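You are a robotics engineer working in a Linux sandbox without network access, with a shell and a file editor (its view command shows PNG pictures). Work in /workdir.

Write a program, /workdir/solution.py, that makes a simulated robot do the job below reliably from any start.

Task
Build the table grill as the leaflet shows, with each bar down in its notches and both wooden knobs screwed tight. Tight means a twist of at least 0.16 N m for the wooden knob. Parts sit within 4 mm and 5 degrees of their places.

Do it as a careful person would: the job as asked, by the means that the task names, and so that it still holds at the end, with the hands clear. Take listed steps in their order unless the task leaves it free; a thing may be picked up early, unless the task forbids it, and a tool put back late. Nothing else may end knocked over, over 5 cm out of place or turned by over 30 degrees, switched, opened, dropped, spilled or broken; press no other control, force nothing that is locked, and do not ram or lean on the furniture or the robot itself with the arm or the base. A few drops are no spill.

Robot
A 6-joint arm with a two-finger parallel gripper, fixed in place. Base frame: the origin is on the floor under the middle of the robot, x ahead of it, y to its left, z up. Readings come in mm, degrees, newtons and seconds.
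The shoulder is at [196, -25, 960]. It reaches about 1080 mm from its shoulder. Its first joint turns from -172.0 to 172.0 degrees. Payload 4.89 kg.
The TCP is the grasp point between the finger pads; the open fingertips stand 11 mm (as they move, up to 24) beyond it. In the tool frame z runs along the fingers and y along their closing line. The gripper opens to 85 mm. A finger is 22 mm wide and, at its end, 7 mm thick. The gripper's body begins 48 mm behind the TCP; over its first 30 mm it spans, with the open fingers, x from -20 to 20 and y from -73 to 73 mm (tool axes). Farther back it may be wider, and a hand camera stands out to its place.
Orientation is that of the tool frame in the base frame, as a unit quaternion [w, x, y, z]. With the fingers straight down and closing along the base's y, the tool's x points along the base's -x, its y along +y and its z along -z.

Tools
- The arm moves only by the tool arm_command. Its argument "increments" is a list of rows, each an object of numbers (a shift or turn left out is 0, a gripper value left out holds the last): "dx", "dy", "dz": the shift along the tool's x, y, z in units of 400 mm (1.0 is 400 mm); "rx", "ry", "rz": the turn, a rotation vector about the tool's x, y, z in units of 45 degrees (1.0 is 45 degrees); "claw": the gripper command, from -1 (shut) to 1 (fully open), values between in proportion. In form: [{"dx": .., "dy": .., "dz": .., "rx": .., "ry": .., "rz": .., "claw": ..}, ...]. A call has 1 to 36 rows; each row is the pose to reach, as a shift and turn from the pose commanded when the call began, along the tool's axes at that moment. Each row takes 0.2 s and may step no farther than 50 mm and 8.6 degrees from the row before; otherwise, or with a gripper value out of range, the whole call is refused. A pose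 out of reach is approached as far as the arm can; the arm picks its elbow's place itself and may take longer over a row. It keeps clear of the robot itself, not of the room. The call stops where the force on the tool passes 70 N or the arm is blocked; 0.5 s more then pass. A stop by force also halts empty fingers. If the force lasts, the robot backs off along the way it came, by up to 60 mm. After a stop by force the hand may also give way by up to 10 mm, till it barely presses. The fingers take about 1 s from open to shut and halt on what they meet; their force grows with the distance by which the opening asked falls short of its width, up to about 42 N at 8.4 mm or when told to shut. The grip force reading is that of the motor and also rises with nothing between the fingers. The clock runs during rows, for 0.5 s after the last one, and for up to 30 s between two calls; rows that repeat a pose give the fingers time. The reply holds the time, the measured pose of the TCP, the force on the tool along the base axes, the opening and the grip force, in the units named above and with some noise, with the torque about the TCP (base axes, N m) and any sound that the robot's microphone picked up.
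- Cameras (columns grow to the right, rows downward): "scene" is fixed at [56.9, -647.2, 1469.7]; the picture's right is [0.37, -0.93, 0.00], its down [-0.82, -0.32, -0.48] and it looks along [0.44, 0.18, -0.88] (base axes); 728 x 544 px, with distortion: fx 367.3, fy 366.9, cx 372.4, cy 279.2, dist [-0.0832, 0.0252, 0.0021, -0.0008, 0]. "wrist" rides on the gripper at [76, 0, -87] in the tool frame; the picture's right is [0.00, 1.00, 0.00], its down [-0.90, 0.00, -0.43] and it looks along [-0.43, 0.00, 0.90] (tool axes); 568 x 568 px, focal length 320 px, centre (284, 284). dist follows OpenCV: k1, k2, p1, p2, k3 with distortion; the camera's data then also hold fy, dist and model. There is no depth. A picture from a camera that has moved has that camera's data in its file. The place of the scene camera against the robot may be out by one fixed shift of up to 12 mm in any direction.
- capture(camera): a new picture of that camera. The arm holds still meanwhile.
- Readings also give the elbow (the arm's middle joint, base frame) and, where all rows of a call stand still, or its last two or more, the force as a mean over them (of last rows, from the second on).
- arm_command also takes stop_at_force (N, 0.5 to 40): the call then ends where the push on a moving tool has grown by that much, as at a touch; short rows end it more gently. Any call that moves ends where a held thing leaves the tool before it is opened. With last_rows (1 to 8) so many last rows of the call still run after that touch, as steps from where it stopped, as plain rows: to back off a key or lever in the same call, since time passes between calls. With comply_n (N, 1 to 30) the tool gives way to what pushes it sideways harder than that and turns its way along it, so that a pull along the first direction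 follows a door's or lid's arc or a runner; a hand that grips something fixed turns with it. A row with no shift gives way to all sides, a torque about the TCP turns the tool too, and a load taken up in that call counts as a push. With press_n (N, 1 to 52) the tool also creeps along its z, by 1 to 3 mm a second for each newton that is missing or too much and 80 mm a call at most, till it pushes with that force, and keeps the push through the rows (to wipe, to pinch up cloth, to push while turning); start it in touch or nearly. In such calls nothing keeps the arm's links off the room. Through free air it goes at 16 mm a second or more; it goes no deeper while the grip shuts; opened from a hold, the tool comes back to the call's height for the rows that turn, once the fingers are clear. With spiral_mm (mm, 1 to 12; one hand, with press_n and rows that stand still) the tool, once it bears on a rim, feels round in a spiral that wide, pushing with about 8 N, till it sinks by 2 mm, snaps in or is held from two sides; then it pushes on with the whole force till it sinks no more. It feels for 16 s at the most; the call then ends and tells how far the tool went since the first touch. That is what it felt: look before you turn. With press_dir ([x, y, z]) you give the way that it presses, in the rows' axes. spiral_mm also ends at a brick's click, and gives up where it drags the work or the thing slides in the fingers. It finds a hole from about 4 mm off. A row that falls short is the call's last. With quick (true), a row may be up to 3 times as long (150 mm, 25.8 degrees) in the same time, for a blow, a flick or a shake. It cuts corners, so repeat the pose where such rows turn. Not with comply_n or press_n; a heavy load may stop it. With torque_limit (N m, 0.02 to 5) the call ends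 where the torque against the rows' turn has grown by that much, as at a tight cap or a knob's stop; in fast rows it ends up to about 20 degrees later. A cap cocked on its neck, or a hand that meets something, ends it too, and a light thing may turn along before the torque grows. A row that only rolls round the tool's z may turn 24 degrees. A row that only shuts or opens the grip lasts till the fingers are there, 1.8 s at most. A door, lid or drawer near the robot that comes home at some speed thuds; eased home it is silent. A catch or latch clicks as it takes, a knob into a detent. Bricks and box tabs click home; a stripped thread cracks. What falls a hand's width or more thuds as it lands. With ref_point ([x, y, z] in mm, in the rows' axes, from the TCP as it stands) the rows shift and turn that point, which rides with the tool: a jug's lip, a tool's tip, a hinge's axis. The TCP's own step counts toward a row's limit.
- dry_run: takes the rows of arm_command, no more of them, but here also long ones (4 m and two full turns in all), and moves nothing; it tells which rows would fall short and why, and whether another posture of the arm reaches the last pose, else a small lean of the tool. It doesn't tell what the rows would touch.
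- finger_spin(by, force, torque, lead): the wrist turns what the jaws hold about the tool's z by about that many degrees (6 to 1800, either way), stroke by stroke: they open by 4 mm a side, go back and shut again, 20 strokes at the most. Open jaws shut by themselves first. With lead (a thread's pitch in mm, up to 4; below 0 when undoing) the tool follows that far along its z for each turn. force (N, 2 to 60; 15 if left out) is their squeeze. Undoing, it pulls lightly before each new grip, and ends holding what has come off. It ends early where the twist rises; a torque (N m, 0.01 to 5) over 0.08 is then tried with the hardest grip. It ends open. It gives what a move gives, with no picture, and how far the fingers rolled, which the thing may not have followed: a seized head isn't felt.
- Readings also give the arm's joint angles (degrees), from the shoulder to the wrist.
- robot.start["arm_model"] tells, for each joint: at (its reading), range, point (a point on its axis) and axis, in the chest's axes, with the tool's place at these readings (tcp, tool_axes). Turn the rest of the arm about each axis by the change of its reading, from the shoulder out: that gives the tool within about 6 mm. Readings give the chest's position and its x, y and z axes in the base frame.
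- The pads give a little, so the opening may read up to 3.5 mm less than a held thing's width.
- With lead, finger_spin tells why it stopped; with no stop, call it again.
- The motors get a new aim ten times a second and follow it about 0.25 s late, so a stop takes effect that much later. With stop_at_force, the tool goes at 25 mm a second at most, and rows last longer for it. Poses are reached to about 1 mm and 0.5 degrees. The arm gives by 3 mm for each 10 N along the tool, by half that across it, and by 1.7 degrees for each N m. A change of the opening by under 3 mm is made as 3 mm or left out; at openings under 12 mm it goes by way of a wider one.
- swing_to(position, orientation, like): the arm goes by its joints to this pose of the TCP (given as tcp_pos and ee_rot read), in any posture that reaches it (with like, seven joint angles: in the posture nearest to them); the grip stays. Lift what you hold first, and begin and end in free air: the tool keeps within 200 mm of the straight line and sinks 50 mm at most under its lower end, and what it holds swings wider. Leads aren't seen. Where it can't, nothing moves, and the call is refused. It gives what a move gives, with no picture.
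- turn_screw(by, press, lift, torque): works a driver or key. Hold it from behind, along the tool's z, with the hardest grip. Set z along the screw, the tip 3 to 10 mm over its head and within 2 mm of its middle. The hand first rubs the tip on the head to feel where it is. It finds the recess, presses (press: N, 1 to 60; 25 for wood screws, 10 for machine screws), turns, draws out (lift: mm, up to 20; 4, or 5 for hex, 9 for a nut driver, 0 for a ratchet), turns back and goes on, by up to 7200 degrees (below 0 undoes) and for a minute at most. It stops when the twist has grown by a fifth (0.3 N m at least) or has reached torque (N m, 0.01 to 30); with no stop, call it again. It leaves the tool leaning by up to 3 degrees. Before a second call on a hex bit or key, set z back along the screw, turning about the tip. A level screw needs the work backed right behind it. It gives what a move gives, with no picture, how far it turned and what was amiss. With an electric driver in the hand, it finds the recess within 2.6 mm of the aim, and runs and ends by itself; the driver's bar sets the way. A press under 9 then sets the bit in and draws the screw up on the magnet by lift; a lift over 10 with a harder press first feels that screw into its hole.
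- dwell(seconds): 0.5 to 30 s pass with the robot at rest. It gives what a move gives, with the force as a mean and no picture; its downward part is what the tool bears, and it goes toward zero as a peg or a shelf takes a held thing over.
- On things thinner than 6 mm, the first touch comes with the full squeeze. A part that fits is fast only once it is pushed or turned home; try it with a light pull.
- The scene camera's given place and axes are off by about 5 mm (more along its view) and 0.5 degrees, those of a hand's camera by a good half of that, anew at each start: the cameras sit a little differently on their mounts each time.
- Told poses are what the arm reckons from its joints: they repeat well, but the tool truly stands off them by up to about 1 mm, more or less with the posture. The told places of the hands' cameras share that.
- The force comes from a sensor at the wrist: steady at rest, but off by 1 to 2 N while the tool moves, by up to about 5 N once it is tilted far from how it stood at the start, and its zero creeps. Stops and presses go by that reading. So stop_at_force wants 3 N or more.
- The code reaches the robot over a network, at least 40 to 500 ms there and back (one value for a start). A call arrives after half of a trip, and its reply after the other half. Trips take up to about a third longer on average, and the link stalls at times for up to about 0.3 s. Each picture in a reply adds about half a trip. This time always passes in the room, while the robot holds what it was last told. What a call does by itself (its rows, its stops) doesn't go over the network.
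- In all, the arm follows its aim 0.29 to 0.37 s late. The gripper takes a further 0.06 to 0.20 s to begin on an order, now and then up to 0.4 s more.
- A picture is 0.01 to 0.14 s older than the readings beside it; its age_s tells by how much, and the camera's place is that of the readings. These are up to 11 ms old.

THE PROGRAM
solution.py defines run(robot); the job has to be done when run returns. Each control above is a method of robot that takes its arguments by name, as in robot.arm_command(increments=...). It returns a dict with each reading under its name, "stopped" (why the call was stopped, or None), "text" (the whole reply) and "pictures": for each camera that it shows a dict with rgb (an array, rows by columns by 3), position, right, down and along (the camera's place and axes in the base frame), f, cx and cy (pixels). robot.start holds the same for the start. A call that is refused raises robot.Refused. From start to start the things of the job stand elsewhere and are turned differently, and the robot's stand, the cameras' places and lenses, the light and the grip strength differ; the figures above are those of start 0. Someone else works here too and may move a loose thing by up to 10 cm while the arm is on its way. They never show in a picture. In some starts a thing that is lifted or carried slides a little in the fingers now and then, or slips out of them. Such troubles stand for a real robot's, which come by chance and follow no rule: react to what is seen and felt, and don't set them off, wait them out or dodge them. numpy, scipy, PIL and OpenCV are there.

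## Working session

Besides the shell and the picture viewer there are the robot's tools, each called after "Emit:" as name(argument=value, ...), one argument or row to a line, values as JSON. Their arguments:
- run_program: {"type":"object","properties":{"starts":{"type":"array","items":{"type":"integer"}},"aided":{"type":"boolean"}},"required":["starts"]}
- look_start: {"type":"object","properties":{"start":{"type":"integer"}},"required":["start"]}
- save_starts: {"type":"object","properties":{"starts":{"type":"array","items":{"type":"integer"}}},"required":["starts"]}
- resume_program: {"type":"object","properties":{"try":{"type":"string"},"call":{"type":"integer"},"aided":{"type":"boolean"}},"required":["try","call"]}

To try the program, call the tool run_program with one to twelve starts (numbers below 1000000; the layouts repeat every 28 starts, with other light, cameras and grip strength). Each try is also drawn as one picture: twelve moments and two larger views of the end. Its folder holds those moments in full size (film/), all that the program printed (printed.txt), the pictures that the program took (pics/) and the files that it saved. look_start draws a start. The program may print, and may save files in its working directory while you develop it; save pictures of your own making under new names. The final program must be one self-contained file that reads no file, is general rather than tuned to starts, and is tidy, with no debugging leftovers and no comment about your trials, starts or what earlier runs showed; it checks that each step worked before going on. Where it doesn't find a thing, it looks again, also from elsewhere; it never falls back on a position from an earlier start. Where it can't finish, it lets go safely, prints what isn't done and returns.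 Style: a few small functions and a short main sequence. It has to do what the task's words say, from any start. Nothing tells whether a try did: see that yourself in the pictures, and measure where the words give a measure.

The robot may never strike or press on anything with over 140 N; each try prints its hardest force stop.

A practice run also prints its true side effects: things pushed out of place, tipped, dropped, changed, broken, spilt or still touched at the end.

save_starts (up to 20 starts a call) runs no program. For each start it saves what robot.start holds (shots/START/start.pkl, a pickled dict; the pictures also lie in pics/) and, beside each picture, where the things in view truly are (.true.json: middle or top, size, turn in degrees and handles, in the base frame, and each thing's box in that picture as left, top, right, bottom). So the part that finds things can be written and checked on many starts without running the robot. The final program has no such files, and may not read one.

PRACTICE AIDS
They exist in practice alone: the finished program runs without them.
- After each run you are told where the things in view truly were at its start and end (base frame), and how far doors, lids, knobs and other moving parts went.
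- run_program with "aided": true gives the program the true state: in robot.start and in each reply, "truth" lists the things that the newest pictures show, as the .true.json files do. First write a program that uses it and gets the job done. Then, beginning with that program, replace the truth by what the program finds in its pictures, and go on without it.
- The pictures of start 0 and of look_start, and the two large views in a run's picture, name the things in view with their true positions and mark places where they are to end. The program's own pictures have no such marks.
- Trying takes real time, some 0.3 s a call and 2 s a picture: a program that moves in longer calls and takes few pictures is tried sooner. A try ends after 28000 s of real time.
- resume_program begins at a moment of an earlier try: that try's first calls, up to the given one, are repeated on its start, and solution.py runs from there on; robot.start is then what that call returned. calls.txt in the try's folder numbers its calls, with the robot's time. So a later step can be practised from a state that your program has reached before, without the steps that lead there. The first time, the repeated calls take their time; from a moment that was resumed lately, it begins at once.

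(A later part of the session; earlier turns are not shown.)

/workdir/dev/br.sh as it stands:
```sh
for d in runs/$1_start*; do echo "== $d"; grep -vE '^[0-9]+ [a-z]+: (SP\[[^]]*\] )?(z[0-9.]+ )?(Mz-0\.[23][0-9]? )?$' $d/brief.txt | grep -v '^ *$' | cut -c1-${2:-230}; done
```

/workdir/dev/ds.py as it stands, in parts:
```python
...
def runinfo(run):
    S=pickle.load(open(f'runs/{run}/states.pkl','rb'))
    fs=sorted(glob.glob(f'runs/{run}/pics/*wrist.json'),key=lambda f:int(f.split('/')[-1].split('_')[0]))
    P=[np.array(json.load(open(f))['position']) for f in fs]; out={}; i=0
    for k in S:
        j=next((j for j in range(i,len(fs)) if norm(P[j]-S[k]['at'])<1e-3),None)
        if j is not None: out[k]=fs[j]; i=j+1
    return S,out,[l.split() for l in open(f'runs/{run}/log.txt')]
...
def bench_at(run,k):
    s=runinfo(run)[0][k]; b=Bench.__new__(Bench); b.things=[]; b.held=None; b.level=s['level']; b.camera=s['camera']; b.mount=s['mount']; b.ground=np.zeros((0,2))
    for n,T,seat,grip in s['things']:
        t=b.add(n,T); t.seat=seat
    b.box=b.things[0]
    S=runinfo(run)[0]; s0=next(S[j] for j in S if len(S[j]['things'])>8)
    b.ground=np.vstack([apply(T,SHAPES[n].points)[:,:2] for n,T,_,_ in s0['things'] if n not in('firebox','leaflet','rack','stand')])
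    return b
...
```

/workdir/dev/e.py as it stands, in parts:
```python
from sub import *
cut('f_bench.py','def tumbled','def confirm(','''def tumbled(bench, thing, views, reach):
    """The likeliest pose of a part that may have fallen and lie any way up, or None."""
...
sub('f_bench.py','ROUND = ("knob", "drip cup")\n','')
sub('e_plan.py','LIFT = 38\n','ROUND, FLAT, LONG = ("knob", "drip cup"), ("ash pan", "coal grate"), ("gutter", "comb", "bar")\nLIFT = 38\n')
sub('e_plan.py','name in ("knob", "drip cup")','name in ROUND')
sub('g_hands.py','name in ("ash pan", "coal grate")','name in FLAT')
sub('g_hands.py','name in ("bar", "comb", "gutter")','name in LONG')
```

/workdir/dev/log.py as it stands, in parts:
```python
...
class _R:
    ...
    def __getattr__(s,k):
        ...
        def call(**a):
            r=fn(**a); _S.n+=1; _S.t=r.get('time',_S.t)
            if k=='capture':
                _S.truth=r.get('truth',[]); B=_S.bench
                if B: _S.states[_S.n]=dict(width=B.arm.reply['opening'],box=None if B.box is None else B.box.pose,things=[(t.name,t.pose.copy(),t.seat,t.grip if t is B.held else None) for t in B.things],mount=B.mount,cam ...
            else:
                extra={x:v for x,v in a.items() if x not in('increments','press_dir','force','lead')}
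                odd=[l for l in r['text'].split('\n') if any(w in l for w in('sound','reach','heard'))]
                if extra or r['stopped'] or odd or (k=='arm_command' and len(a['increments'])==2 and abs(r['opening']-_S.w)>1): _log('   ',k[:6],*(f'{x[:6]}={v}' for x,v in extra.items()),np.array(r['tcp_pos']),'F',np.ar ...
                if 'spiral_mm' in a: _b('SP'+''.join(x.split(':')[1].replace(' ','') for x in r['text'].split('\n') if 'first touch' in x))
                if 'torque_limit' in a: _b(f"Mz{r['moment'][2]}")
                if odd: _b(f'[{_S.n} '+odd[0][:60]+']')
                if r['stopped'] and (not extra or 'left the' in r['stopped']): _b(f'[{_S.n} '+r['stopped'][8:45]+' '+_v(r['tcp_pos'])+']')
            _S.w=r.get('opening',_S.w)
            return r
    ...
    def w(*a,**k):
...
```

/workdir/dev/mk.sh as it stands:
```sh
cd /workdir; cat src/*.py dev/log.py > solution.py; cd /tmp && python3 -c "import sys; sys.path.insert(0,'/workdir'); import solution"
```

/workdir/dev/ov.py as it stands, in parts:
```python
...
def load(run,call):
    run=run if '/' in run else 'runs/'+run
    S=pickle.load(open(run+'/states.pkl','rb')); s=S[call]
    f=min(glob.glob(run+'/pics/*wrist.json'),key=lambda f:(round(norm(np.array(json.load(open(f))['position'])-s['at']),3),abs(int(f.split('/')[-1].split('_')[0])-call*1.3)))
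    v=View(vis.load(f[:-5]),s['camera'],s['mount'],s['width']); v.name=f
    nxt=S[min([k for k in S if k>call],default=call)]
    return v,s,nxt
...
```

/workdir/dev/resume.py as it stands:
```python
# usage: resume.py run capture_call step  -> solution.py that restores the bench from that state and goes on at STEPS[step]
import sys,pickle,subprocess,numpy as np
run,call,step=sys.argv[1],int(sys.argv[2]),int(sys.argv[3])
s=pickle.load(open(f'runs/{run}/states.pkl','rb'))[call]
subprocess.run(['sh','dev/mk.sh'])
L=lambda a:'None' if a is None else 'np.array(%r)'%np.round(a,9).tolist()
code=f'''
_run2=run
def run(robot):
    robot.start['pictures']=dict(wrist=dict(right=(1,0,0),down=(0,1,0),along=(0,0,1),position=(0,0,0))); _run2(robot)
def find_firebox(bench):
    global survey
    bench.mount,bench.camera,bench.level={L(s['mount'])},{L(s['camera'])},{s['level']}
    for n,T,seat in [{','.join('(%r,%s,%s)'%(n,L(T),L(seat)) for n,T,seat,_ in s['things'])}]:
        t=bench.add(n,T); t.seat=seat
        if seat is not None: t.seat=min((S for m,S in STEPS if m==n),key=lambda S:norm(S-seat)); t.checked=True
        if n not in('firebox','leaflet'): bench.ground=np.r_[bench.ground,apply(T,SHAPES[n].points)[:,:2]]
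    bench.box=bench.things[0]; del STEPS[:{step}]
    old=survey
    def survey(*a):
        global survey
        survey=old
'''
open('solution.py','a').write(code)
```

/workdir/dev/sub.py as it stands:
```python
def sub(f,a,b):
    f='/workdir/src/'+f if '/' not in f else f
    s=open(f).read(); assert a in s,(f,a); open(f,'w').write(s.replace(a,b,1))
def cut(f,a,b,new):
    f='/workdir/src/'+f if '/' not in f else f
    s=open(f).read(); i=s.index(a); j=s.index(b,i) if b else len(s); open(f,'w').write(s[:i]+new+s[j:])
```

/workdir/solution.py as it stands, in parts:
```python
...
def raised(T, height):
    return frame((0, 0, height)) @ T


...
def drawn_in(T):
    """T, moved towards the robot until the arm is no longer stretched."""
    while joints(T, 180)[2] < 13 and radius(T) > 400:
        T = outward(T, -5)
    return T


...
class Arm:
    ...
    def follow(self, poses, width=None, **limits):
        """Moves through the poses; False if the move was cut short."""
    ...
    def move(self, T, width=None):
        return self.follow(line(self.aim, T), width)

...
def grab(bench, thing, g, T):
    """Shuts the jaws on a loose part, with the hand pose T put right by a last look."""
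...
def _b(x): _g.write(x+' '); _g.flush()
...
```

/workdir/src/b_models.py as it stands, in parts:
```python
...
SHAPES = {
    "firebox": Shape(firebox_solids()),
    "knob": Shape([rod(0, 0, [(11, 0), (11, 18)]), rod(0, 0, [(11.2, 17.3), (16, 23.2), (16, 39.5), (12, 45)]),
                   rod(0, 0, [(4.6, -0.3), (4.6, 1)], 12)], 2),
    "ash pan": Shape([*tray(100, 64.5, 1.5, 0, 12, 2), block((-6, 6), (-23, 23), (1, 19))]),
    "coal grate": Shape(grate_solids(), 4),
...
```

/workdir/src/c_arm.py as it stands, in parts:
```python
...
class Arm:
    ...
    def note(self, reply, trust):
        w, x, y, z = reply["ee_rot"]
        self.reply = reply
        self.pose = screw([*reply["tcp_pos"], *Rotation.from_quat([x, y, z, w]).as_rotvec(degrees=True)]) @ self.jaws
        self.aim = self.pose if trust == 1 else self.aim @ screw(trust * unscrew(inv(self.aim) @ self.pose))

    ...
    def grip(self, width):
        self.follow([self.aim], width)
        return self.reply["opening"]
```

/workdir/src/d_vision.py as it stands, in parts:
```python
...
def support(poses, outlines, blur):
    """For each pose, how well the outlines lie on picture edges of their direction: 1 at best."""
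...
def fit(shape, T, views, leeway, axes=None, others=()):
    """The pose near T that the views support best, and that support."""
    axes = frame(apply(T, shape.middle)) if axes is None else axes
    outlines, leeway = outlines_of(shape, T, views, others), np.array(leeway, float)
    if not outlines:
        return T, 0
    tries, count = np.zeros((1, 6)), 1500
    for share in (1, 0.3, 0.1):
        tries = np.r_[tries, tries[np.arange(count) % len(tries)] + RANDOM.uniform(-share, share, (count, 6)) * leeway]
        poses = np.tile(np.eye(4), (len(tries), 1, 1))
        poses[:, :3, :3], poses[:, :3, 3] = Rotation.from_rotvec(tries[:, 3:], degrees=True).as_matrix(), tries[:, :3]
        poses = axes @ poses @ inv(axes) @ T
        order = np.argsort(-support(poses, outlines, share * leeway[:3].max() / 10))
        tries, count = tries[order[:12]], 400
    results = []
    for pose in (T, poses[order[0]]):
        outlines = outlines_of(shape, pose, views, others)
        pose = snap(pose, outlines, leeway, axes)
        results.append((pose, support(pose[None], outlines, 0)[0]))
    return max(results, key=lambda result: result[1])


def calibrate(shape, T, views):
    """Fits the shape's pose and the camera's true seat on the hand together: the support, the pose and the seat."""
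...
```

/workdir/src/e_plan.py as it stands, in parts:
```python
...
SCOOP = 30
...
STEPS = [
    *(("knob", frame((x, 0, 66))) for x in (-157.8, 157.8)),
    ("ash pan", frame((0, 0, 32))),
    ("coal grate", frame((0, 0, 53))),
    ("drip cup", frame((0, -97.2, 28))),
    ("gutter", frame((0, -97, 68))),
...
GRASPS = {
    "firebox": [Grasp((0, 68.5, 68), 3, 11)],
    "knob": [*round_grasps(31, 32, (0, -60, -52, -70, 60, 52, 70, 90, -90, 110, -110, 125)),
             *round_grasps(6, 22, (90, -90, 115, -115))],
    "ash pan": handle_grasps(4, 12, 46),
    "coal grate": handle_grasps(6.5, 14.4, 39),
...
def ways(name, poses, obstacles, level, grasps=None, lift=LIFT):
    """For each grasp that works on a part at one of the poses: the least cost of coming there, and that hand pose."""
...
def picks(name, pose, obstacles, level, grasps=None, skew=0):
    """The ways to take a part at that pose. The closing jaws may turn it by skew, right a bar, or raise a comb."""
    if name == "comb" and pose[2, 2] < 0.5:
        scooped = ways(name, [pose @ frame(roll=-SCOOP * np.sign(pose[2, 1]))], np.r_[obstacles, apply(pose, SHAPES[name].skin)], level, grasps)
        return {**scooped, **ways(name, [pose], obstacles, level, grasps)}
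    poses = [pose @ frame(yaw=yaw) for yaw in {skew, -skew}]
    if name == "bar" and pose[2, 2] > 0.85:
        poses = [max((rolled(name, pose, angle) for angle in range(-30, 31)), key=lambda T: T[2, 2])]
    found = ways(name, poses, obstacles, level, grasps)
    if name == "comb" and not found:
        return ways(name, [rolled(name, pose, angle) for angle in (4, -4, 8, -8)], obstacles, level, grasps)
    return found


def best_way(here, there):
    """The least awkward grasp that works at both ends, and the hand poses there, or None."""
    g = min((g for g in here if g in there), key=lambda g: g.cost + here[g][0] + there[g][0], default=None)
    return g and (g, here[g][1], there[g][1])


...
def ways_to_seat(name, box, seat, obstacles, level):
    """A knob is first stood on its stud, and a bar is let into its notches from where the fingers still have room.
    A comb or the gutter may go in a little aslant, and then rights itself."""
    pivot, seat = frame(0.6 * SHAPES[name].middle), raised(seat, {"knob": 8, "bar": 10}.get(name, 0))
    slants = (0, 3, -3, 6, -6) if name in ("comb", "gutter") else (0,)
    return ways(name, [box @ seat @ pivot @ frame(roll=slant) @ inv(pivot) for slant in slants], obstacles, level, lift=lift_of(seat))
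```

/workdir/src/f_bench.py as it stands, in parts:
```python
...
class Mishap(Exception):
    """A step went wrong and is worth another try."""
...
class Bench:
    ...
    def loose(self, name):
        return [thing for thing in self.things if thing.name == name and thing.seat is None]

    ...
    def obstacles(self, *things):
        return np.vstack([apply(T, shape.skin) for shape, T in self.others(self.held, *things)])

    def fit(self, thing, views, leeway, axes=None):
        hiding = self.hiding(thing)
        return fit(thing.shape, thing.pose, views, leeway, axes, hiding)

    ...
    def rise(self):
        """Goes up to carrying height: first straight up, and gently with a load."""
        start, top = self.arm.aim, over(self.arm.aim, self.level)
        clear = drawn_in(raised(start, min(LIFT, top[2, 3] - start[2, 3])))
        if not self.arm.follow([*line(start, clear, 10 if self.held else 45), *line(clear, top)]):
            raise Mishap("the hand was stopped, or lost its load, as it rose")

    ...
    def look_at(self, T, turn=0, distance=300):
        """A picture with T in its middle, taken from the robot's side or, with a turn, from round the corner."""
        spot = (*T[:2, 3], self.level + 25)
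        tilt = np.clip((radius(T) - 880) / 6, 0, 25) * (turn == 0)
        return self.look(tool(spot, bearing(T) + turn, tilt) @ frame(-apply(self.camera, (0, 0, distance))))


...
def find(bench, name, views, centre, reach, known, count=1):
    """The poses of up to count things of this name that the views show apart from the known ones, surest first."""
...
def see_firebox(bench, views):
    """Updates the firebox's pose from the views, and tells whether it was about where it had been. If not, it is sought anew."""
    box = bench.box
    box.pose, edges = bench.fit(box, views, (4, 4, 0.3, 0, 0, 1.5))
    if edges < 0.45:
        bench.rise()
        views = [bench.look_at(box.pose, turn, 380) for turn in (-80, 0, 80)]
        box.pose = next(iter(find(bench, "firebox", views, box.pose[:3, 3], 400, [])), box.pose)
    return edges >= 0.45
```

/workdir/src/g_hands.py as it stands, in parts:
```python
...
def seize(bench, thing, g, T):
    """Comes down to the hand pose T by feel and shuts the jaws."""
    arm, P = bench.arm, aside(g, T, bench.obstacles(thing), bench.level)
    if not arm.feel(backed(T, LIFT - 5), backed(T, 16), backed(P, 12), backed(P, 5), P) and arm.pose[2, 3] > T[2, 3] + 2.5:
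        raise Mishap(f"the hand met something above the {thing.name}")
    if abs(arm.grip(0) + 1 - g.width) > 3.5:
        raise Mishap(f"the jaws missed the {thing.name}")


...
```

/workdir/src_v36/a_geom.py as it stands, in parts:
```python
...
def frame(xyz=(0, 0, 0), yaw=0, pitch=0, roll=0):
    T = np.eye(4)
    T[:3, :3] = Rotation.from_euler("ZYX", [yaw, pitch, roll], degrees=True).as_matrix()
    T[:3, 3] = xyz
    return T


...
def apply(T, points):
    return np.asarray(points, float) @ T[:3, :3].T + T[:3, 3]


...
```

```bash
cd /workdir && export OMP_NUM_THREADS=1 OPENBLAS_NUM_THREADS=1 && python3 - <<'E'
import sys; sys.path.insert(0,'dev')
from sub import *
sub('d_vision.py','''    return max(results, key=lambda result: result[1])


def calibrate''','''    near, far = results
    return far if far[1] > near[1] + 0.025 else near


def calibrate''')
sub('d_vision.py','''"""The pose near T that the views support best, and that support."""''','''"""The pose that the views support best, and that support. In case of doubt it is the one next to T."""''')
sub('e_plan.py','''        scooped = ways(name, [pose @ frame(roll=-SCOOP * np.sign(pose[2, 1]))], np.r_[obstacles, apply(pose, SHAPES[name].skin)], level, grasps)
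''','''        wide = [g for g in grasps or GRASPS[name] if g.opening > g.width + 40]
        scooped = ways(name, [pose @ frame(roll=-SCOOP * np.sign(pose[2, 1]))], np.r_[obstacles, apply(pose, SHAPES[name].skin)], level, wide)
''')
sub('g_hands.py','''    if abs(arm.grip(0) + 1 - g.width) > 3.5:''','''    if not max(g.width - 4.5, g.width / 2) < arm.grip(0) < g.width + 2.5:''')
E
grep -n -A8 "^10[0-9].*grasp" runs/037_start0/log.txt | cut -c1-140 | head -12;  grep -n "w 4[0-9]\|w 3[0-9]" runs/037_start*/log.txt | cut -c1-150
python3 - <<'E'
import sys; sys.path.insert(0,'/workdir/dev')
from ds import *
for run,k in (('037_start5',127),('037_start0',155),('037_start12',135)):
    S=runinfo(run)[0]; k=min(S,key=lambda j:abs(j-k)); b=bench_at(run,k); t=min(b.loose('comb'),key=lambda t:t.pose[2,2]); o=b.obstacles(t)
    st=picks('comb',t.pose,o,b.level); go=ways_to_seat('comb',b.box.pose,STEPS[6][1],o,b.level); w=best_way(st,go)
    print(run,k,[(g.spot,round(g.opening),round(c)) for g,(c,_) in st.items()],w and w[0].spot)
E
```

```text
60:104  306   grasp 88 w48.21776491207585 lean 5 slant -5 q6 -79
61-104  306 take comb  
62-107  340   fit comb 1 4 0.65 [ 0.2 -0.6  0.7  0.  -0.  -0. ]  true[ 0.9  1.4 -0.2] tilt90
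63-107  340   fit comb 4 4 0.67 [ 0.1 -0.3  0.3  0.  -0.   0.1]  true[1.  1.1 0.1] tilt90
64-108  344     arm_co stop_a=5 [ 635.  -333.6  773.9] F [0.7 1.2 0.5] Mz 0.0 w 58.4 
65-109  346     arm_co [ 635.1 -332.4  777.2] F [-0.4  3.1  7.2] Mz 0.01 w 0.0 
66-109  346 !! MISHAP take the jaws missed the comb
67-109  346 build_in comb 
68-110  348     arm_co [ 635.  -332.3  777.2] F [ 1.   0.6 -0.2] Mz 0.0 w 8.0 
runs/037_start12/log.txt:52: 88  271     arm_co [596.4 157.8 845.6] F [-0.1  1.   0.2] Mz 0.02 w 34.1 
037_start5 127 [((0, 0, 4), 56, 264), ((0, 0, 4), 56, 267), ((0, 0, 4), 56, 266), ((38, 0, 4), 56, 264), ((38, 0, 4), 56, 267), ((38, 0, 4), 56, 266), ((-38, 0, 4), 56, 264), ((-38, 0, 4), 56, 267), ((-38, 0, 4), 56, 266), ((0, np.float64(1.7763568394002505e-15), np.float64(48.21776491207585)), 58, 113), ((0, np.float64(1.7763568394002505e-15), np.float64(48.21776491207585)), 58, 115), ((38, np.float64(1.7763568394002505e-15), np.float64(48.21776491207585)), 58, 112), ((38, np.float64(1.7763568394002505e-15), np.float64(48.21776491207585)), 58, 115), ((-38, np.float64(1.7763568394002505e-15), np.float64(48.21776491207585)), 58, 113), ((-38, np.float64(1.7763568394002505e-15), np.float64(48.21776491207585)), 58, 115), ((0, np.float64(-1.7763568394002505e-15), np.float64(50.12689591612225)), 60, 82), ((0, np.float64(-1.7763568394002505e-15), np.float64(50.12689591612225)), 60, 84), ((38, np.float64(-1.7763568394002505e-15), np.float64(50.12689591612225)), 60, 82), ((38, np.float64(-1.7763568394002505e-15), np.float64(50.12689591612225)), 60, 85), ((-38, np.float64(-1.7763568394002505e-15), np.float64(50.12689591612225)), 60, 83), ((-38, np.float64(-1.7763568394002505e-15), np.float64(50.12689591612225)), 60, 84), ((0, np.float64(0.0), np.float64(51.060363909660346)),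 61, 52), ((0, np.float64(0.0), np.float64(51.060363909660346)), 61, 54), ((38, np.float64(0.0), np.float64(51.060363909660346)), 61, 52), ((38, np.float64(0.0), np.float64(51.060363909660346)), 61, 54), ((-38, np.float64(0.0), np.float64(51.060363909660346)), 61, 52), ((-38, np.float64(0.0), np.float64(51.060363909660346)), 61, 54), ((0, np.float64(0.0), np.float64(51.0)), 61, 37), ((0, np.float64(0.0), np.float64(51.0)), 61, 39), ((38, np.float64(0.0), np.float64(51.0)), 61, 37), ((38, np.float64(0.0), np.float64(51.0)), 61, 39), ((-38, np.float64(0.0), np.float64(51.0)), 61, 37), ((-38, np.float64(0.0), np.float64(51.0)), 61, 39)] (0, 0, 4)
037_start0 155 [((0, 0, 4), 56, 276), ((0, 0, 4), 56, 278), ((0, 0, 4), 56, 278), ((38, 0, 4), 56, 276), ((38, 0, 4), 56, 278), ((38, 0, 4), 56, 277), ((-38, 0, 4), 56, 276), ((-38, 0, 4), 56, 278), ((-38, 0, 4), 56, 278), ((0, np.float64(1.7763568394002505e-15), np.float64(48.21776491207585)), 58, 121), ((0, np.float64(1.7763568394002505e-15), np.float64(48.21776491207585)), 58, 123), ((38, np.float64(1.7763568394002505e-15), np.float64(48.21776491207585)), 58, 121), ((38, np.float64(1.7763568394002505e-15), np.float64(48.21776491207585)), 58, 123), ((-38, np.float64(1.7763568394002505e-15), np.float64(48.21776491207585)), 58, 121), ((-38, np.float64(1.7763568394002505e-15), np.float64(48.21776491207585)), 58, 123), ((0, np.float64(-1.7763568394002505e-15), np.float64(50.12689591612225)), 60, 90), ((0, np.float64(-1.7763568394002505e-15), np.float64(50.12689591612225)), 60, 92), ((38, np.float64(-1.7763568394002505e-15), np.float64(50.12689591612225)), 60, 90), ((38, np.float64(-1.7763568394002505e-15), np.float64(50.12689591612225)), 60, 92), ((-38, np.float64(-1.7763568394002505e-15), np.float64(50.12689591612225)), 60, 90), ((-38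, np.float64(-1.7763568394002505e-15), np.float64(50.12689591612225)), 60, 92), ((0, np.float64(0.0), np.float64(51.060363909660346)), 61, 59), ((0, np.float64(0.0), np.float64(51.060363909660346)), 61, 60), ((38, np.float64(0.0), np.float64(51.060363909660346)), 61, 58), ((38, np.float64(0.0), np.float64(51.060363909660346)), 61, 60), ((-38, np.float64(0.0), np.float64(51.060363909660346)), 61, 59), ((-38, np.float64(0.0), np.float64(51.060363909660346)), 61, 60), ((0, np.float64(0.0), np.float64(51.0)), 61, 28), ((0, np.float64(0.0), np.float64(51.0)), 61, 30), ((38, np.float64(0.0), np.float64(51.0)), 61, 28), ((38, np.float64(0.0), np.float64(51.0)), 61, 30), ((-38, np.float64(0.0), np.float64(51.0)), 61, 28), ((-38, np.float64(0.0), np.float64(51.0)), 61, 30)] (0, 0, 4)
037_start12 135 [((0, 0, 4), 56, 274), ((0, 0, 4), 56, 277), ((0, 0, 4), 56, 276), ((38, 0, 4), 56, 274), ((38, 0, 4), 56, 276), ((38, 0, 4), 56, 276), ((-38, 0, 4), 56, 274), ((-38, 0, 4), 56, 277), ((-38, 0, 4), 56, 276), ((0, np.float64(1.7763568394002505e-15), np.float64(48.21776491207585)), 58, 120), ((0, np.float64(1.7763568394002505e-15), np.float64(48.21776491207585)), 58, 122), ((38, np.float64(1.7763568394002505e-15), np.float64(48.21776491207585)), 58, 120), ((38, np.float64(1.7763568394002505e-15), np.float64(48.21776491207585)), 58, 123), ((-38, np.float64(1.7763568394002505e-15), np.float64(48.21776491207585)), 58, 119), ((-38, np.float64(1.7763568394002505e-15), np.float64(48.21776491207585)), 58, 121), ((0, np.float64(-1.7763568394002505e-15), np.float64(50.12689591612225)), 60, 90), ((0, np.float64(-1.7763568394002505e-15), np.float64(50.12689591612225)), 60, 92), ((38, np.float64(-1.7763568394002505e-15), np.float64(50.12689591612225)), 60, 90), ((38, np.float64(-1.7763568394002505e-15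), np.float64(50.12689591612225)), 60, 92), ((-38, np.float64(-1.7763568394002505e-15), np.float64(50.12689591612225)), 60, 89), ((-38, np.float64(-1.7763568394002505e-15), np.float64(50.12689591612225)), 60, 91), ((0, np.float64(0.0), np.float64(51.060363909660346)), 61, 58), ((0, np.float64(0.0), np.float64(51.060363909660346)), 61, 60), ((38, np.float64(0.0), np.float64(51.060363909660346)), 61, 58), ((38, np.float64(0.0), np.float64(51.060363909660346)), 61, 61), ((-38, np.float64(0.0), np.float64(51.060363909660346)), 61, 58), ((-38, np.float64(0.0), np.float64(51.060363909660346)), 61, 60), ((0, np.float64(0.0), np.float64(51.0)), 61, 27), ((0, np.float64(0.0), np.float64(51.0)), 61, 29), ((38, np.float64(0.0), np.float64(51.0)), 61, 28), ((38, np.float64(0.0), np.float64(51.0)), 61, 30), ((-38, np.float64(0.0), np.float64(51.0)), 61, 27), ((-38, np.float64(0.0), np.float64(51.0)), 61, 29)] (0, 0, 4)
```

```bash
cd /workdir && python3 - <<'E'
import sys; sys.path.insert(0,'dev')
from sub import *
sub('/workdir/dev/resume.py',"s=pickle.load(open(f'runs/{run}/states.pkl','rb'))[call]","S=pickle.load(open(f'runs/{run}/states.pkl','rb')); s=S[call]; jaws=s.get('jaws',S[min(S)]['camera']@np.linalg.inv(s['camera']))")
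sub('/workdir/dev/resume.py',"    for n,T,seat in [","    a=bench.arm; a.jaws={L(jaws)}; a.note(a.reply,1); a.width=round(a.reply['opening'])\n    for n,T,seat in [")
sub('/workdir/dev/resume.py',"del STEPS[:{step}]","STEPS[:]=STEPS[{step}:{int(sys.argv[4]) if len(sys.argv)>4 else 99}]")
sub('/workdir/dev/log.py',"dict(width=","dict(jaws=B.arm.jaws,width=")
import pickle
for r in ('037_start5','037_start0','037_start12'): print([k for k in pickle.load(open(f'runs/{r}/states.pkl','rb')) if 110<k<155])
E
python3 dev/resume.py 037_start5 120 6 7; grep -n "^12[01]" runs/037_start5/calls.txt | cut -c1-100
```

```text
[120, 122, 124, 127, 133, 135, 137, 140, 146, 148, 150, 153]
[114, 116, 118, 121, 129, 131, 133, 136, 148, 150, 152]
[112, 115, 128, 130, 132, 135, 141, 143, 145, 148, 154]
120:120 407.6 s capture
121:121 411.6 s arm_command
```

Emit:
resume_program(
  try="037_start5",
  call=120,
  aided=true,
)

```text
start 5: the program ran to its end; ended at 496 s after 29 calls; force stops 0; side effects: none; picture: runs/038_start5/film.png
truly, at the start (base frame, mm): grill firebox middle [789.0, 195.0, 793.0], turned -91.0 degrees; ash pan middle [704.0, 575.0, 759.0], turned 78.0 degrees; coal grate middle [896.0, 568.0, 760.0], turned -75.0 degrees; notched comb middle [597.0, 247.0, 781.0], turned -77.0 degrees; notched comb middle [634.0, 255.0, 781.0], turned -77.0 degrees; grill bar middle [908.0, -69.0, 791.0], turned -93.0 degrees; grill bar middle [906.0, -107.0, 791.0], turned -93.0 degrees; grill bar middle [904.0, -145.0, 791.0], turned -93.0 degrees; grill bar middle [902.0, -183.0, 791.0], turned -93.0 degrees; grill bar middle [900.0, -221.0, 791.0], turned -93.0 degrees; grill bar middle [899.0, -259.0, 791.0], turned -93.0 degrees; drip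 cup middle [926.0, 99.0, 765.0], turned 86.0 degrees; fat gutter middle [629.0, -63.0, 759.0], turned -108.0 degrees; wooden knob middle [596.0, -244.0, 766.0], turned 130.0 degrees; wooden knob middle [680.0, -219.0, 766.0], turned 161.0 degrees
truly, at the end (base frame, mm): grill firebox middle [794.0, 192.0, 793.0], turned -96.0 degrees; ash pan middle [704.0, 575.0, 759.0], turned 78.0 degrees; coal grate middle [896.0, 568.0, 760.0], turned -75.0 degrees; notched comb middle [592.0, 246.0, 781.0], turned -80.0 degrees; notched comb middle [768.0, 195.0, 834.0], turned -96.0 degrees; grill bar middle [908.0, -69.0, 791.0], turned -93.0 degrees; grill bar middle [906.0, -107.0, 791.0], turned -93.0 degrees; grill bar middle [904.0, -145.0, 791.0], turned -93.0 degrees; grill bar middle [902.0, -183.0, 791.0], turned -93.0 degrees; grill bar middle [900.0, -221.0, 791.0], turned -93.0 degrees; grill bar middle [899.0, -259.0, 791.0], turned -93.0 degrees; drip cup middle [926.0, 99.0, 765.0], turned 86.0 degrees; fat gutter middle [723.0, 199.0, 827.0], turned -96.0 degrees; wooden knob middle [596.0, -244.0, 766.0], turned 130.0 degrees; wooden knob middle [680.0, -219.0, 766.0], turned 161.0 degrees; comb stand middle [611.0, 250.0, 758.0], turned -80.0 degrees
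The grill is built.
```

```bash
cd /workdir && sh dev/br.sh 038 300; grep -A14 "grasp.*w4 " runs/038_start5/log.txt | sed -n 1,22p | cut -c1-140
```

```text
== runs/038_start5
0 comb: COST90 T(0,0,10;-0) SLID74/85(0,0,6,0,0,0) SP[-0.8,-1.1,-8.0] SITS82/91 T(-1,0,11;4) SP[-3.1,-3.0,-0.9] z58.8 
END 29 t496 cpu10
  3  411   grasp 75 w4 lean 60 slant 60 q6 76
  3  411 take comb  
  6  425   fit comb 1 4 0.60 [-0.4  0.4  0.3 -0.   0.   0.1]  true[ 0.5 -0.6 -0. ] tilt90
  6  425   fit comb 2 4 0.60 [-0.1  0.1  0.1 -0.   0.   0.1]  true[ 0.2 -0.3  0.2] tilt90
  7  430     arm_co stop_a=5 [ 795.1 -157.3  829.3] F [-3.3 -0.2  0.9] Mz 0.03 w 56.2 
  8  432     arm_co [ 795.1 -157.3  832.2] F [-2.1  0.5  6.3] Mz 0.05 w 4.6 
  9  435 put 
 13  445   in hand true [-0.1 -0.2 10.3] 0
 13  445   fit comb 1 0.5 0.74 [ 0.   0.2  0.   0.  -0.  -0.1] hand true[ 0.3  0.1 -9.2] tilt0
 13  445   fit comb 1 7.999951967168558 0.85 [-0.3  0.2  6.5 -0.1  0.3 -0.2] hand true[ 0.4 -0.1  0.3] tilt0
 13  445   fit firebox 1 4 0.46 [ 5.5  1.3  0.2 -0.   0.  -1.1]  true[ 1.6 -1.5  0.4] tilt0
 14  449     arm_co stop_a=4 [769.3 197.5 891.3] F [-0.1  0.1 -3.2] Mz -0.01 w 4.2 row 13: the force on the tool
 15  453     arm_co press_=7 spiral=4 [769.1 194.7 878. ] F [ 0.2 -0.7 -2.2] Mz 0.02 w 4.2 row 3: it sank and bears agai ch: [-0.8, -1.1, -8
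 16  453   fit comb 1 1 0.82 [-0.4 -0.   0.1 -0.1  0.4 -0.3]  true[ 0.5 -0.5  8.8] tilt4
 16  453   fit comb 1 1 0.91 [-0.3 -0.4 -1.2  0.8  0.3  0.1]  true[0.7 1.8 1.6] tilt4
```

```bash
cd /workdir && ls dev; grep -n "gutter" dev/drop*.py | head -5; python3 - <<'E'
import pickle,numpy as np
R=pickle.load(open('/tmp/r1.pkl','rb'))+pickle.load(open('/tmp/r2.pkl','rb'))
print(np.round(sorted(r[7] for r in R)[:12],2))
E
```

```text
all10.pkl
arm2.py
b1.py
base.py
br.sh
calruns.pkl
col.py
core.py
data.py
drops.py
ds.py
dt.py
dt2.py
dv.py
e.py
ex1.py
ex2.py
ex3.py
ex4.py
ex5.py
ex6.py
ex7.py
ex8.py
f1.py
fb10.pkl
fit2.py
fit3.py
fit4.py
fitdims.py
g1.py
g2.py
g3.py
g4.py
g5.py
h1.py
h2.py
h3.py
h4.py
h5.py
h6.py
hand.py
inject.py
jaws.pkl
k1.py
layouts.png
lib.py
log.py
m0.png
m1.py
m18.png
m27.png
m9.png
mk.sh
models.py
mont.py
mounts.pkl
mv.py
o1.txt
o2.txt
ov.py
p1.py
p2.py
p3.py
reach.py
resume.py
sim.py
sub.py
t.png
t2.png
t_bar.png
t_comb.png
t_gutter.png
t_knob.png
tile.py
truth.py
v1.py
v2.py
v3.py
v4.py
v5.py
v6.py
vis.py
x1.py
x2.py
x3.py
x4.py
x5.py
x6.py
x7.py
3:    for name in ('drip cup','knob','gutter','comb','bar','bar','comb'):
[0.51 0.63 0.64 0.65 0.66 0.66 0.67 0.67 0.67 0.68 0.68 0.69]
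```

```bash
cd /workdir && cat dev/drops.py | cut -c1-220
```

```text
def _run(robot):
    b=Bench(robot); get_bearings(b); arm=b.arm; rng=np.random.default_rng(int(abs(b.box.pose[0,3])*1000)); out=[]
    for name in ('drip cup','knob','gutter','comb','bar','bar','comb'):
        try:
            free_hand(b); L=in_order(b,name)
            if not L: continue
            t=L[0] if name!='bar' or not any(o[0]=='bar' for o in out) else max(L,key=lambda t:norm((t.pose-out[-1][1])[:2,3]))
            if not sight(b,t): continue
            G=[g for g in GRASPS[name] if g.cost<SHALLOW][:18]
            if name=='bar':
                draw_out(b,t,{g:(0,) for g in G}); b.rise(); sight(b,t)
            W=ways(name,[t.pose],b.obstacles(t),b.level,G)
            if not W: continue
            g,T,_=best_way(W,W); grab(b,t,g,T); h=rng.uniform(40,150)
            P=raised(arm.aim,h)@frame(pitch=rng.uniform(-5,5),roll=rng.uniform(-8,8)); arm.move(P)
            arm.follow([raised(P,20),raised(P,40)],g.width+20); b.held=None; t.pose=t.source; b.rise()
            ks=[]
            for turn in (0,-80,80): b.look_at(t.source,turn); ks.append(_S.n)
            tr=_truth(name,t.source); _b(f'\n{name} h{h:.0f} {ks} '+_true(name,t.source)); out.append((name,t.source,ks,b.things.index(t))); b.things.remove(t)
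            _pickle.dump(out,open('drops.pkl','wb'))
        except Mishap: pass
```

```bash
cd /workdir && python3 - <<'E'
import sys; sys.path.insert(0,'dev')
from sub import *
cut('f_bench.py','    box = bench.box\n    box.pose, edges',None,'''    box, before = bench.box, bench.box.pose
    box.pose, edges = bench.fit(box, views, (4, 4, 0.3, 0, 0, 1.5))
    if edges > 0.5 and (len(views) > 1 or norm(apply(box.pose - before, box.shape.points), axis=1).max() < 3.5):
        return True
    bench.rise()
    views = [bench.look_at(box.pose, turn, 380) for turn in (-80, 0, 80)]
    box.pose = next(iter(find(bench, "firebox", views, box.pose[:3, 3], 400, [])), box.pose)
    return False
''')
E
cat > dev/slip.py <<'E'

# ---- dev: slip-outs on purpose, during the lift
def _slips(P, seed=0):
    global take
    old = take; S = SimpleNamespace(rng=None)
    def take(b, t, g, T):
        S.rng = S.rng or np.random.default_rng(seed + int(abs(b.camera[0, 3] + b.level) * 1e4))
        if getattr(t, 'dropped', 0) or S.rng.random() > P.get(t.name, 0): return old(b, t, g, T)
        t.dropped = 1; arm = b.arm; grab(b, t, g, T); h = S.rng.uniform(60, 160)
        Q = drawn_in(raised(arm.aim, h)) @ frame(pitch=S.rng.uniform(-4, 4), roll=S.rng.uniform(-4, 4)); arm.move(raised(arm.aim, 38)); arm.move(Q)
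        arm.follow([drawn_in(raised(Q, 15)), drawn_in(raised(Q, 30))], min(g.width + 20, 85)); arm.grip(0); _b(f'DROP{h:.0f}')
        raise Mishap('on purpose')
E
sh dev/mk.sh && cat dev/slip.py >> solution.py && echo "_slips({'knob':.4,'ash pan':.5,'coal grate':.5,'drip cup':.6,'gutter':1,'comb':0,'bar':.4})" >> solution.py
```

```text
(no output)
```

Emit:
run_program(
  starts=[3,4,8,9,11,13],
  aided=true,
)

```text
start 3: the program ran to its end; ended at 646 s after 188 calls; force stops 0; side effects: none; picture: runs/039_start3/film.png
truly, at the start (base frame, mm): grill firebox middle [859.0, 146.0, 793.0], turned -85.0 degrees; ash pan middle [721.0, 452.0, 759.0], turned -89.0 degrees; coal grate middle [902.0, 507.0, 760.0], turned -91.0 degrees; notched comb middle [621.0, 182.0, 781.0], turned -89.0 degrees; notched comb middle [659.0, 183.0, 781.0], turned -89.0 degrees; grill bar middle [856.0, -82.0, 791.0], turned -89.0 degrees; grill bar middle [857.0, -120.0, 791.0], turned -89.0 degrees; grill bar middle [858.0, -158.0, 791.0], turned -89.0 degrees; grill bar middle [859.0, -196.0, 791.0], turned -89.0 degrees; grill bar middle [860.0, -234.0, 791.0], turned -89.0 degrees; grill bar middle [861.0, -272.0, 791.0], turned -89.0 degrees; drip cup middle [812.0, -364.0, 765.0], turned 44.0 degrees; fat gutter middle [639.0, -153.0, 759.0], turned -96.0 degrees; wooden knob middle [727.0, -326.0, 766.0], turned -14.0 degrees; wooden knob middle [708.0, -98.0, 766.0], turned 115.0 degrees
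truly, at the end (base frame, mm): grill firebox middle [857.0, 150.0, 793.0], turned -86.0 degrees; ash pan middle [721.0, 452.0, 759.0], turned -89.0 degrees; coal grate middle [902.0, 507.0, 760.0], turned -91.0 degrees; notched comb middle [621.0, 182.0, 781.0], turned -89.0 degrees; notched comb middle [659.0, 183.0, 781.0], turned -89.0 degrees; grill bar middle [856.0, -82.0, 791.0], turned -89.0 degrees; grill bar middle [857.0, -120.0, 791.0], turned -89.0 degrees; grill bar middle [858.0, -158.0, 791.0], turned -89.0 degrees; grill bar middle [859.0, -196.0, 791.0], turned -89.0 degrees; grill bar middle [860.0, -234.0, 791.0], turned -89.0 degrees; grill bar middle [861.0, -272.0, 791.0], turned -89.0 degrees; drip cup middle [817.0, -367.0, 765.0], turned 45.0 degrees; fat gutter middle [639.0, -153.0, 759.0], turned -96.0 degrees; wooden knob middle [783.0, -348.0, 774.0], turned -109.0 degrees; wooden knob middle [869.0, 309.0, 839.0], turned 146.0 degrees; comb stand middle [640.0, 182.0, 758.0], turned -89.0 degrees
Setback: on purpose
Setback: the firebox has moved
Setback: on purpose
Setback: no knob could be found and grasped
Setback: no knob could be found and grasped
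aborted

start 4: the program ran to its end; ended at 1779 s after 587 calls; force stops 0; side effects: grill bar2 was dropped, not set down; grill gutter was dropped, not set down; grill bar0 was dropped, not set down; picture: runs/039_start4/film.png
truly, at the start (base frame, mm): grill firebox middle [771.0, 219.0, 793.0], turned 76.0 degrees; ash pan middle [607.0, 540.0, 759.0], turned -89.0 degrees; coal grate middle [823.0, 543.0, 760.0], turned -165.0 degrees; notched comb middle [546.0, 277.0, 781.0], turned -105.0 degrees; notched comb middle [583.0, 267.0, 781.0], turned -105.0 degrees; grill bar middle [792.0, -33.0, 791.0], turned -85.0 degrees; grill bar middle [795.0, -70.0, 791.0], turned -85.0 degrees; grill bar middle [798.0, -108.0, 791.0], turned -85.0 degrees; grill bar middle [801.0, -146.0, 791.0], turned -85.0 degrees; grill bar middle [805.0, -184.0, 791.0], turned -85.0 degrees; grill bar middle [808.0, -222.0, 791.0], turned -85.0 degrees; drip cup middle [594.0, -140.0, 765.0], turned 176.0 degrees; fat gutter middle [524.0, -59.0, 759.0], turned 84.0 degrees; wooden knob middle [604.0, -38.0, 766.0], turned -138.0 degrees; wooden knob middle [599.0, -213.0, 766.0], turned 131.0 degrees; bar rack middle [800.0, -127.0, 775.0], turned -85.0 degrees
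truly, at the end (base frame, mm): grill firebox middle [772.0, 219.0, 793.0], turned 76.0 degrees; ash pan middle [748.0, 225.0, 791.0], turned -104.0 degrees; coal grate middle [747.0, 224.0, 813.0], turned -104.0 degrees; notched comb middle [700.0, 237.0, 839.0], turned -104.0 degrees; notched comb middle [797.0, 212.0, 834.0], turned -104.0 degrees; grill bar middle [726.0, 132.0, 853.0], turned -104.0 degrees; grill bar middle [735.0, 169.0, 853.0], turned -104.0 degrees; grill bar middle [745.0, 206.0, 853.0], turned -104.0 degrees; grill bar middle [754.0, 243.0, 853.0], turned -104.0 degrees; grill bar middle [763.0, 280.0, 853.0], turned -104.0 degrees; grill bar middle [773.0, 316.0, 853.0], turned -104.0 degrees; fat gutter middle [842.0, 202.0, 827.0], turned -104.0 degrees; wooden knob middle [709.0, 72.0, 839.0], turned 70.0 degrees; wooden knob middle [786.0, 378.0, 839.0], turned -179.0 degrees; comb stand middle [564.0, 272.0, 758.0], turned -105.0 degrees; leaflet middle [1067.0, 134.0, 883.0], turned -90.0 degrees
Setback: on purpose
Setback: on purpose
Setback: on purpose
Setback: on purpose
Setback: on purpose
Setback: on purpose
Setback: on purpose
Setback: on purpose
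Setback: on purpose
The grill is built.

start 8: the program ran to its end; ended at 684 s after 236 calls; force stops 0; side effects: grill knob0 on the floor; picture: runs/039_start8/film.png
truly, at the start (base frame, mm): grill firebox middle [846.0, 207.0, 793.0], turned -99.0 degrees; ash pan middle [637.0, 521.0, 759.0], turned -96.0 degrees; coal grate middle [800.0, 545.0, 760.0], turned -88.0 degrees; notched comb middle [608.0, 203.0, 781.0], turned -94.0 degrees; notched comb middle [646.0, 201.0, 781.0], turned -94.0 degrees; grill bar middle [877.0, -57.0, 791.0], turned -93.0 degrees; grill bar middle [875.0, -95.0, 791.0], turned -93.0 degrees; grill bar middle [873.0, -133.0, 791.0], turned -93.0 degrees; grill bar middle [871.0, -171.0, 791.0], turned -93.0 degrees; grill bar middle [869.0, -209.0, 791.0], turned -93.0 degrees; grill bar middle [867.0, -247.0, 791.0], turned -93.0 degrees; drip cup middle [667.0, -284.0, 765.0], turned 149.0 degrees; fat gutter middle [595.0, -120.0, 759.0], turned -90.0 degrees; wooden knob middle [640.0, 31.0, 766.0], turned 141.0 degrees; wooden knob middle [712.0, -174.0, 766.0], turned 82.0 degrees
truly, at the end (base frame, mm): grill firebox middle [844.0, 201.0, 793.0], turned -93.0 degrees; ash pan middle [637.0, 521.0, 759.0], turned -96.0 degrees; coal grate middle [800.0, 545.0, 760.0], turned -88.0 degrees; notched comb middle [608.0, 204.0, 781.0], turned -94.0 degrees; notched comb middle [646.0, 201.0, 781.0], turned -94.0 degrees; grill bar middle [877.0, -57.0, 791.0], turned -93.0 degrees; grill bar middle [875.0, -95.0, 791.0], turned -93.0 degrees; grill bar middle [873.0, -133.0, 791.0], turned -93.0 degrees; grill bar middle [871.0, -171.0, 791.0], turned -93.0 degrees; grill bar middle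 [869.0, -209.0, 791.0], turned -93.0 degrees; grill bar middle [867.0, -247.0, 791.0], turned -93.0 degrees; drip cup middle [667.0, -284.0, 765.0], turned 149.0 degrees; fat gutter middle [595.0, -120.0, 759.0], turned -90.0 degrees; wooden knob middle [402.0, -7.0, 15.0], turned -102.0 degrees; wooden knob middle [877.0, 357.0, 839.0], turned -144.0 degrees; comb stand middle [627.0, 202.0, 758.0], turned -94.0 degrees
Setback: on purpose
Setback: the firebox has moved
Setback: no knob could be found and grasped
Setback: no knob could be found and grasped
aborted

start 9: the program ran to its end; ended at 1411 s after 452 calls; force stops 0; side effects: none; picture: runs/039_start9/film.png
truly, at the start (base frame, mm): grill firebox middle [838.0, 168.0, 793.0], turned -97.0 degrees; ash pan middle [661.0, 493.0, 759.0], turned -86.0 degrees; coal grate middle [893.0, 523.0, 760.0], turned 79.0 degrees; notched comb middle [572.0, 142.0, 781.0], turned -88.0 degrees; notched comb middle [610.0, 143.0, 781.0], turned -88.0 degrees; grill bar middle [822.0, -82.0, 791.0], turned -78.0 degrees; grill bar middle [830.0, -120.0, 791.0], turned -78.0 degrees; grill bar middle [838.0, -157.0, 791.0], turned -78.0 degrees; grill bar middle [846.0, -194.0, 791.0], turned -78.0 degrees; grill bar middle [853.0, -231.0, 791.0], turned -78.0 degrees; grill bar middle [861.0, -268.0, 791.0], turned -78.0 degrees; drip cup middle [661.0, 24.0, 765.0], turned 1.0 degrees; fat gutter middle [586.0, -179.0, 759.0], turned -86.0 degrees; wooden knob middle [682.0, -328.0, 766.0], turned 108.0 degrees; wooden knob middle [802.0, -384.0, 766.0], turned -2.0 degrees
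truly, at the end (base frame, mm): grill firebox middle [838.0, 169.0, 793.0], turned -97.0 degrees; ash pan middle [863.0, 165.0, 791.0], turned -97.0 degrees; coal grate middle [862.0, 166.0, 813.0], turned 83.0 degrees; notched comb middle [912.0, 160.0, 839.0], turned 83.0 degrees; notched comb middle [813.0, 172.0, 834.0], turned 83.0 degrees; grill bar middle [873.0, 260.0, 853.0], turned 83.0 degrees; grill bar middle [868.0, 223.0, 853.0], turned -97.0 degrees; grill bar middle [864.0, 185.0, 853.0], turned -97.0 degrees; grill bar middle [859.0, 147.0, 853.0], turned -97.0 degrees; grill bar middle [854.0, 109.0, 853.0], turned -97.0 degrees; grill bar middle [849.0, 72.0, 853.0], turned -97.0 degrees; drip cup middle [766.0, 177.0, 793.0], turned 11.0 degrees; fat gutter middle [767.0, 177.0, 827.0], turned 83.0 degrees; wooden knob middle [882.0, 323.0, 839.0], turned -147.0 degrees; wooden knob middle [843.0, 9.0, 839.0], turned -100.0 degrees; comb stand middle [588.0, 142.0, 758.0], turned -87.0 degrees
Setback: on purpose
Setback: on purpose
The grill is built.

start 11: the program ran to its end; ended at 620 s after 208 calls; force stops 0; side effects: none; picture: runs/039_start11/film.png
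truly, at the start (base frame, mm): grill firebox middle [829.0, 157.0, 793.0], turned -89.0 degrees; ash pan middle [698.0, 515.0, 759.0], turned -85.0 degrees; coal grate middle [915.0, 489.0, 760.0], turned 64.0 degrees; notched comb middle [652.0, 55.0, 781.0], turned -79.0 degrees; notched comb middle [689.0, 62.0, 781.0], turned -79.0 degrees; grill bar middle [919.0, -91.0, 791.0], turned -105.0 degrees; grill bar middle [909.0, -128.0, 791.0], turned -105.0 degrees; grill bar middle [898.0, -164.0, 791.0], turned -105.0 degrees; grill bar middle [888.0, -201.0, 791.0], turned -105.0 degrees; grill bar middle [878.0, -237.0, 791.0], turned -105.0 degrees; grill bar middle [868.0, -274.0, 791.0], turned -105.0 degrees; drip cup middle [736.0, -193.0, 765.0], turned 169.0 degrees; fat gutter middle [629.0, -209.0, 759.0], turned 93.0 degrees; wooden knob middle [855.0, -361.0, 766.0], turned -159.0 degrees
truly, at the end (base frame, mm): grill firebox middle [828.0, 151.0, 793.0], turned -89.0 degrees; ash pan middle [698.0, 515.0, 759.0], turned -85.0 degrees; coal grate middle [915.0, 489.0, 760.0], turned 64.0 degrees; notched comb middle [652.0, 55.0, 781.0], turned -79.0 degrees; notched comb middle [689.0, 62.0, 781.0], turned -79.0 degrees; grill bar middle [919.0, -91.0, 791.0], turned -105.0 degrees; grill bar middle [909.0, -128.0, 791.0], turned -105.0 degrees; wooden knob middle [849.0, 309.0, 839.0], turned -38.0 degrees; leaflet middle [1142.0, 215.0, 883.0], turned -90.0 degrees; firelighter box middle [1195.0, 620.0, 805.0], turned -83.0 degrees
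Setback: the firebox has moved
Setback: no knob could be found and grasped
Setback: no knob could be found and grasped
aborted

start 13: the program ran to its end; ended at 1933 s after 602 calls; force stops 0; side effects: grill bar3 was dropped, not set down; grill bar1 was dropped, not set down; grill bar0 was dropped, not set down; picture: runs/039_start13/film.png
truly, at the start (base frame, mm): grill firebox middle [787.0, 74.0, 793.0], turned -100.0 degrees; ash pan middle [641.0, 425.0, 759.0], turned 82.0 degrees; coal grate middle [960.0, 416.0, 760.0], turned -97.0 degrees; notched comb middle [544.0, 107.0, 781.0], turned -105.0 degrees; notched comb middle [580.0, 97.0, 781.0], turned -105.0 degrees; grill bar middle [833.0, -179.0, 791.0], turned -94.0 degrees; grill bar middle [830.0, -217.0, 791.0], turned -94.0 degrees; grill bar middle [828.0, -255.0, 791.0], turned -94.0 degrees; grill bar middle [825.0, -293.0, 791.0], turned -94.0 degrees; grill bar middle [823.0, -330.0, 791.0], turned -94.0 degrees; grill bar middle [820.0, -368.0, 791.0], turned -94.0 degrees; drip cup middle [672.0, -182.0, 765.0], turned 74.0 degrees; fat gutter middle [525.0, -162.0, 759.0], turned -92.0 degrees; wooden knob middle [687.0, -403.0, 766.0], turned -89.0 degrees; wooden knob middle [639.0, -255.0, 766.0], turned -26.0 degrees; comb stand middle [562.0, 102.0, 758.0], turned -105.0 degrees
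truly, at the end (base frame, mm): grill firebox middle [785.0, 72.0, 793.0], turned -100.0 degrees; ash pan middle [808.0, 67.0, 791.0], turned 80.0 degrees; coal grate middle [809.0, 68.0, 813.0], turned -99.0 degrees; notched comb middle [858.0, 58.0, 839.0], turned -100.0 degrees; notched comb middle [760.0, 75.0, 834.0], turned -100.0 degrees; grill bar middle [825.0, 161.0, 853.0], turned -100.0 degrees; grill bar middle [818.0, 123.0, 853.0], turned -100.0 degrees; grill bar middle [811.0, 86.0, 853.0], turned -100.0 degrees; grill bar middle [805.0, 48.0, 853.0], turned -100.0 degrees; grill bar middle [798.0, 11.0, 853.0], turned -100.0 degrees; grill bar middle [792.0, -27.0, 853.0], turned -100.0 degrees; drip cup middle [714.0, 84.0, 793.0], turned -97.0 degrees; fat gutter middle [714.0, 84.0, 827.0], turned 80.0 degrees; wooden knob middle [782.0, -88.0, 839.0], turned -46.0 degrees; wooden knob middle [835.0, 223.0, 839.0], turned 99.0 degrees; comb stand middle [564.0, 101.0, 758.0], turned -105.0 degrees
Setback: the firebox has moved
Setback: on purpose
Setback: on purpose
Setback: on purpose
Setback: on purpose
Setback: on purpose
Setback: on purpose
Setback: on purpose
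Setback: on purpose
Setback: on purpose
The grill is built.
```

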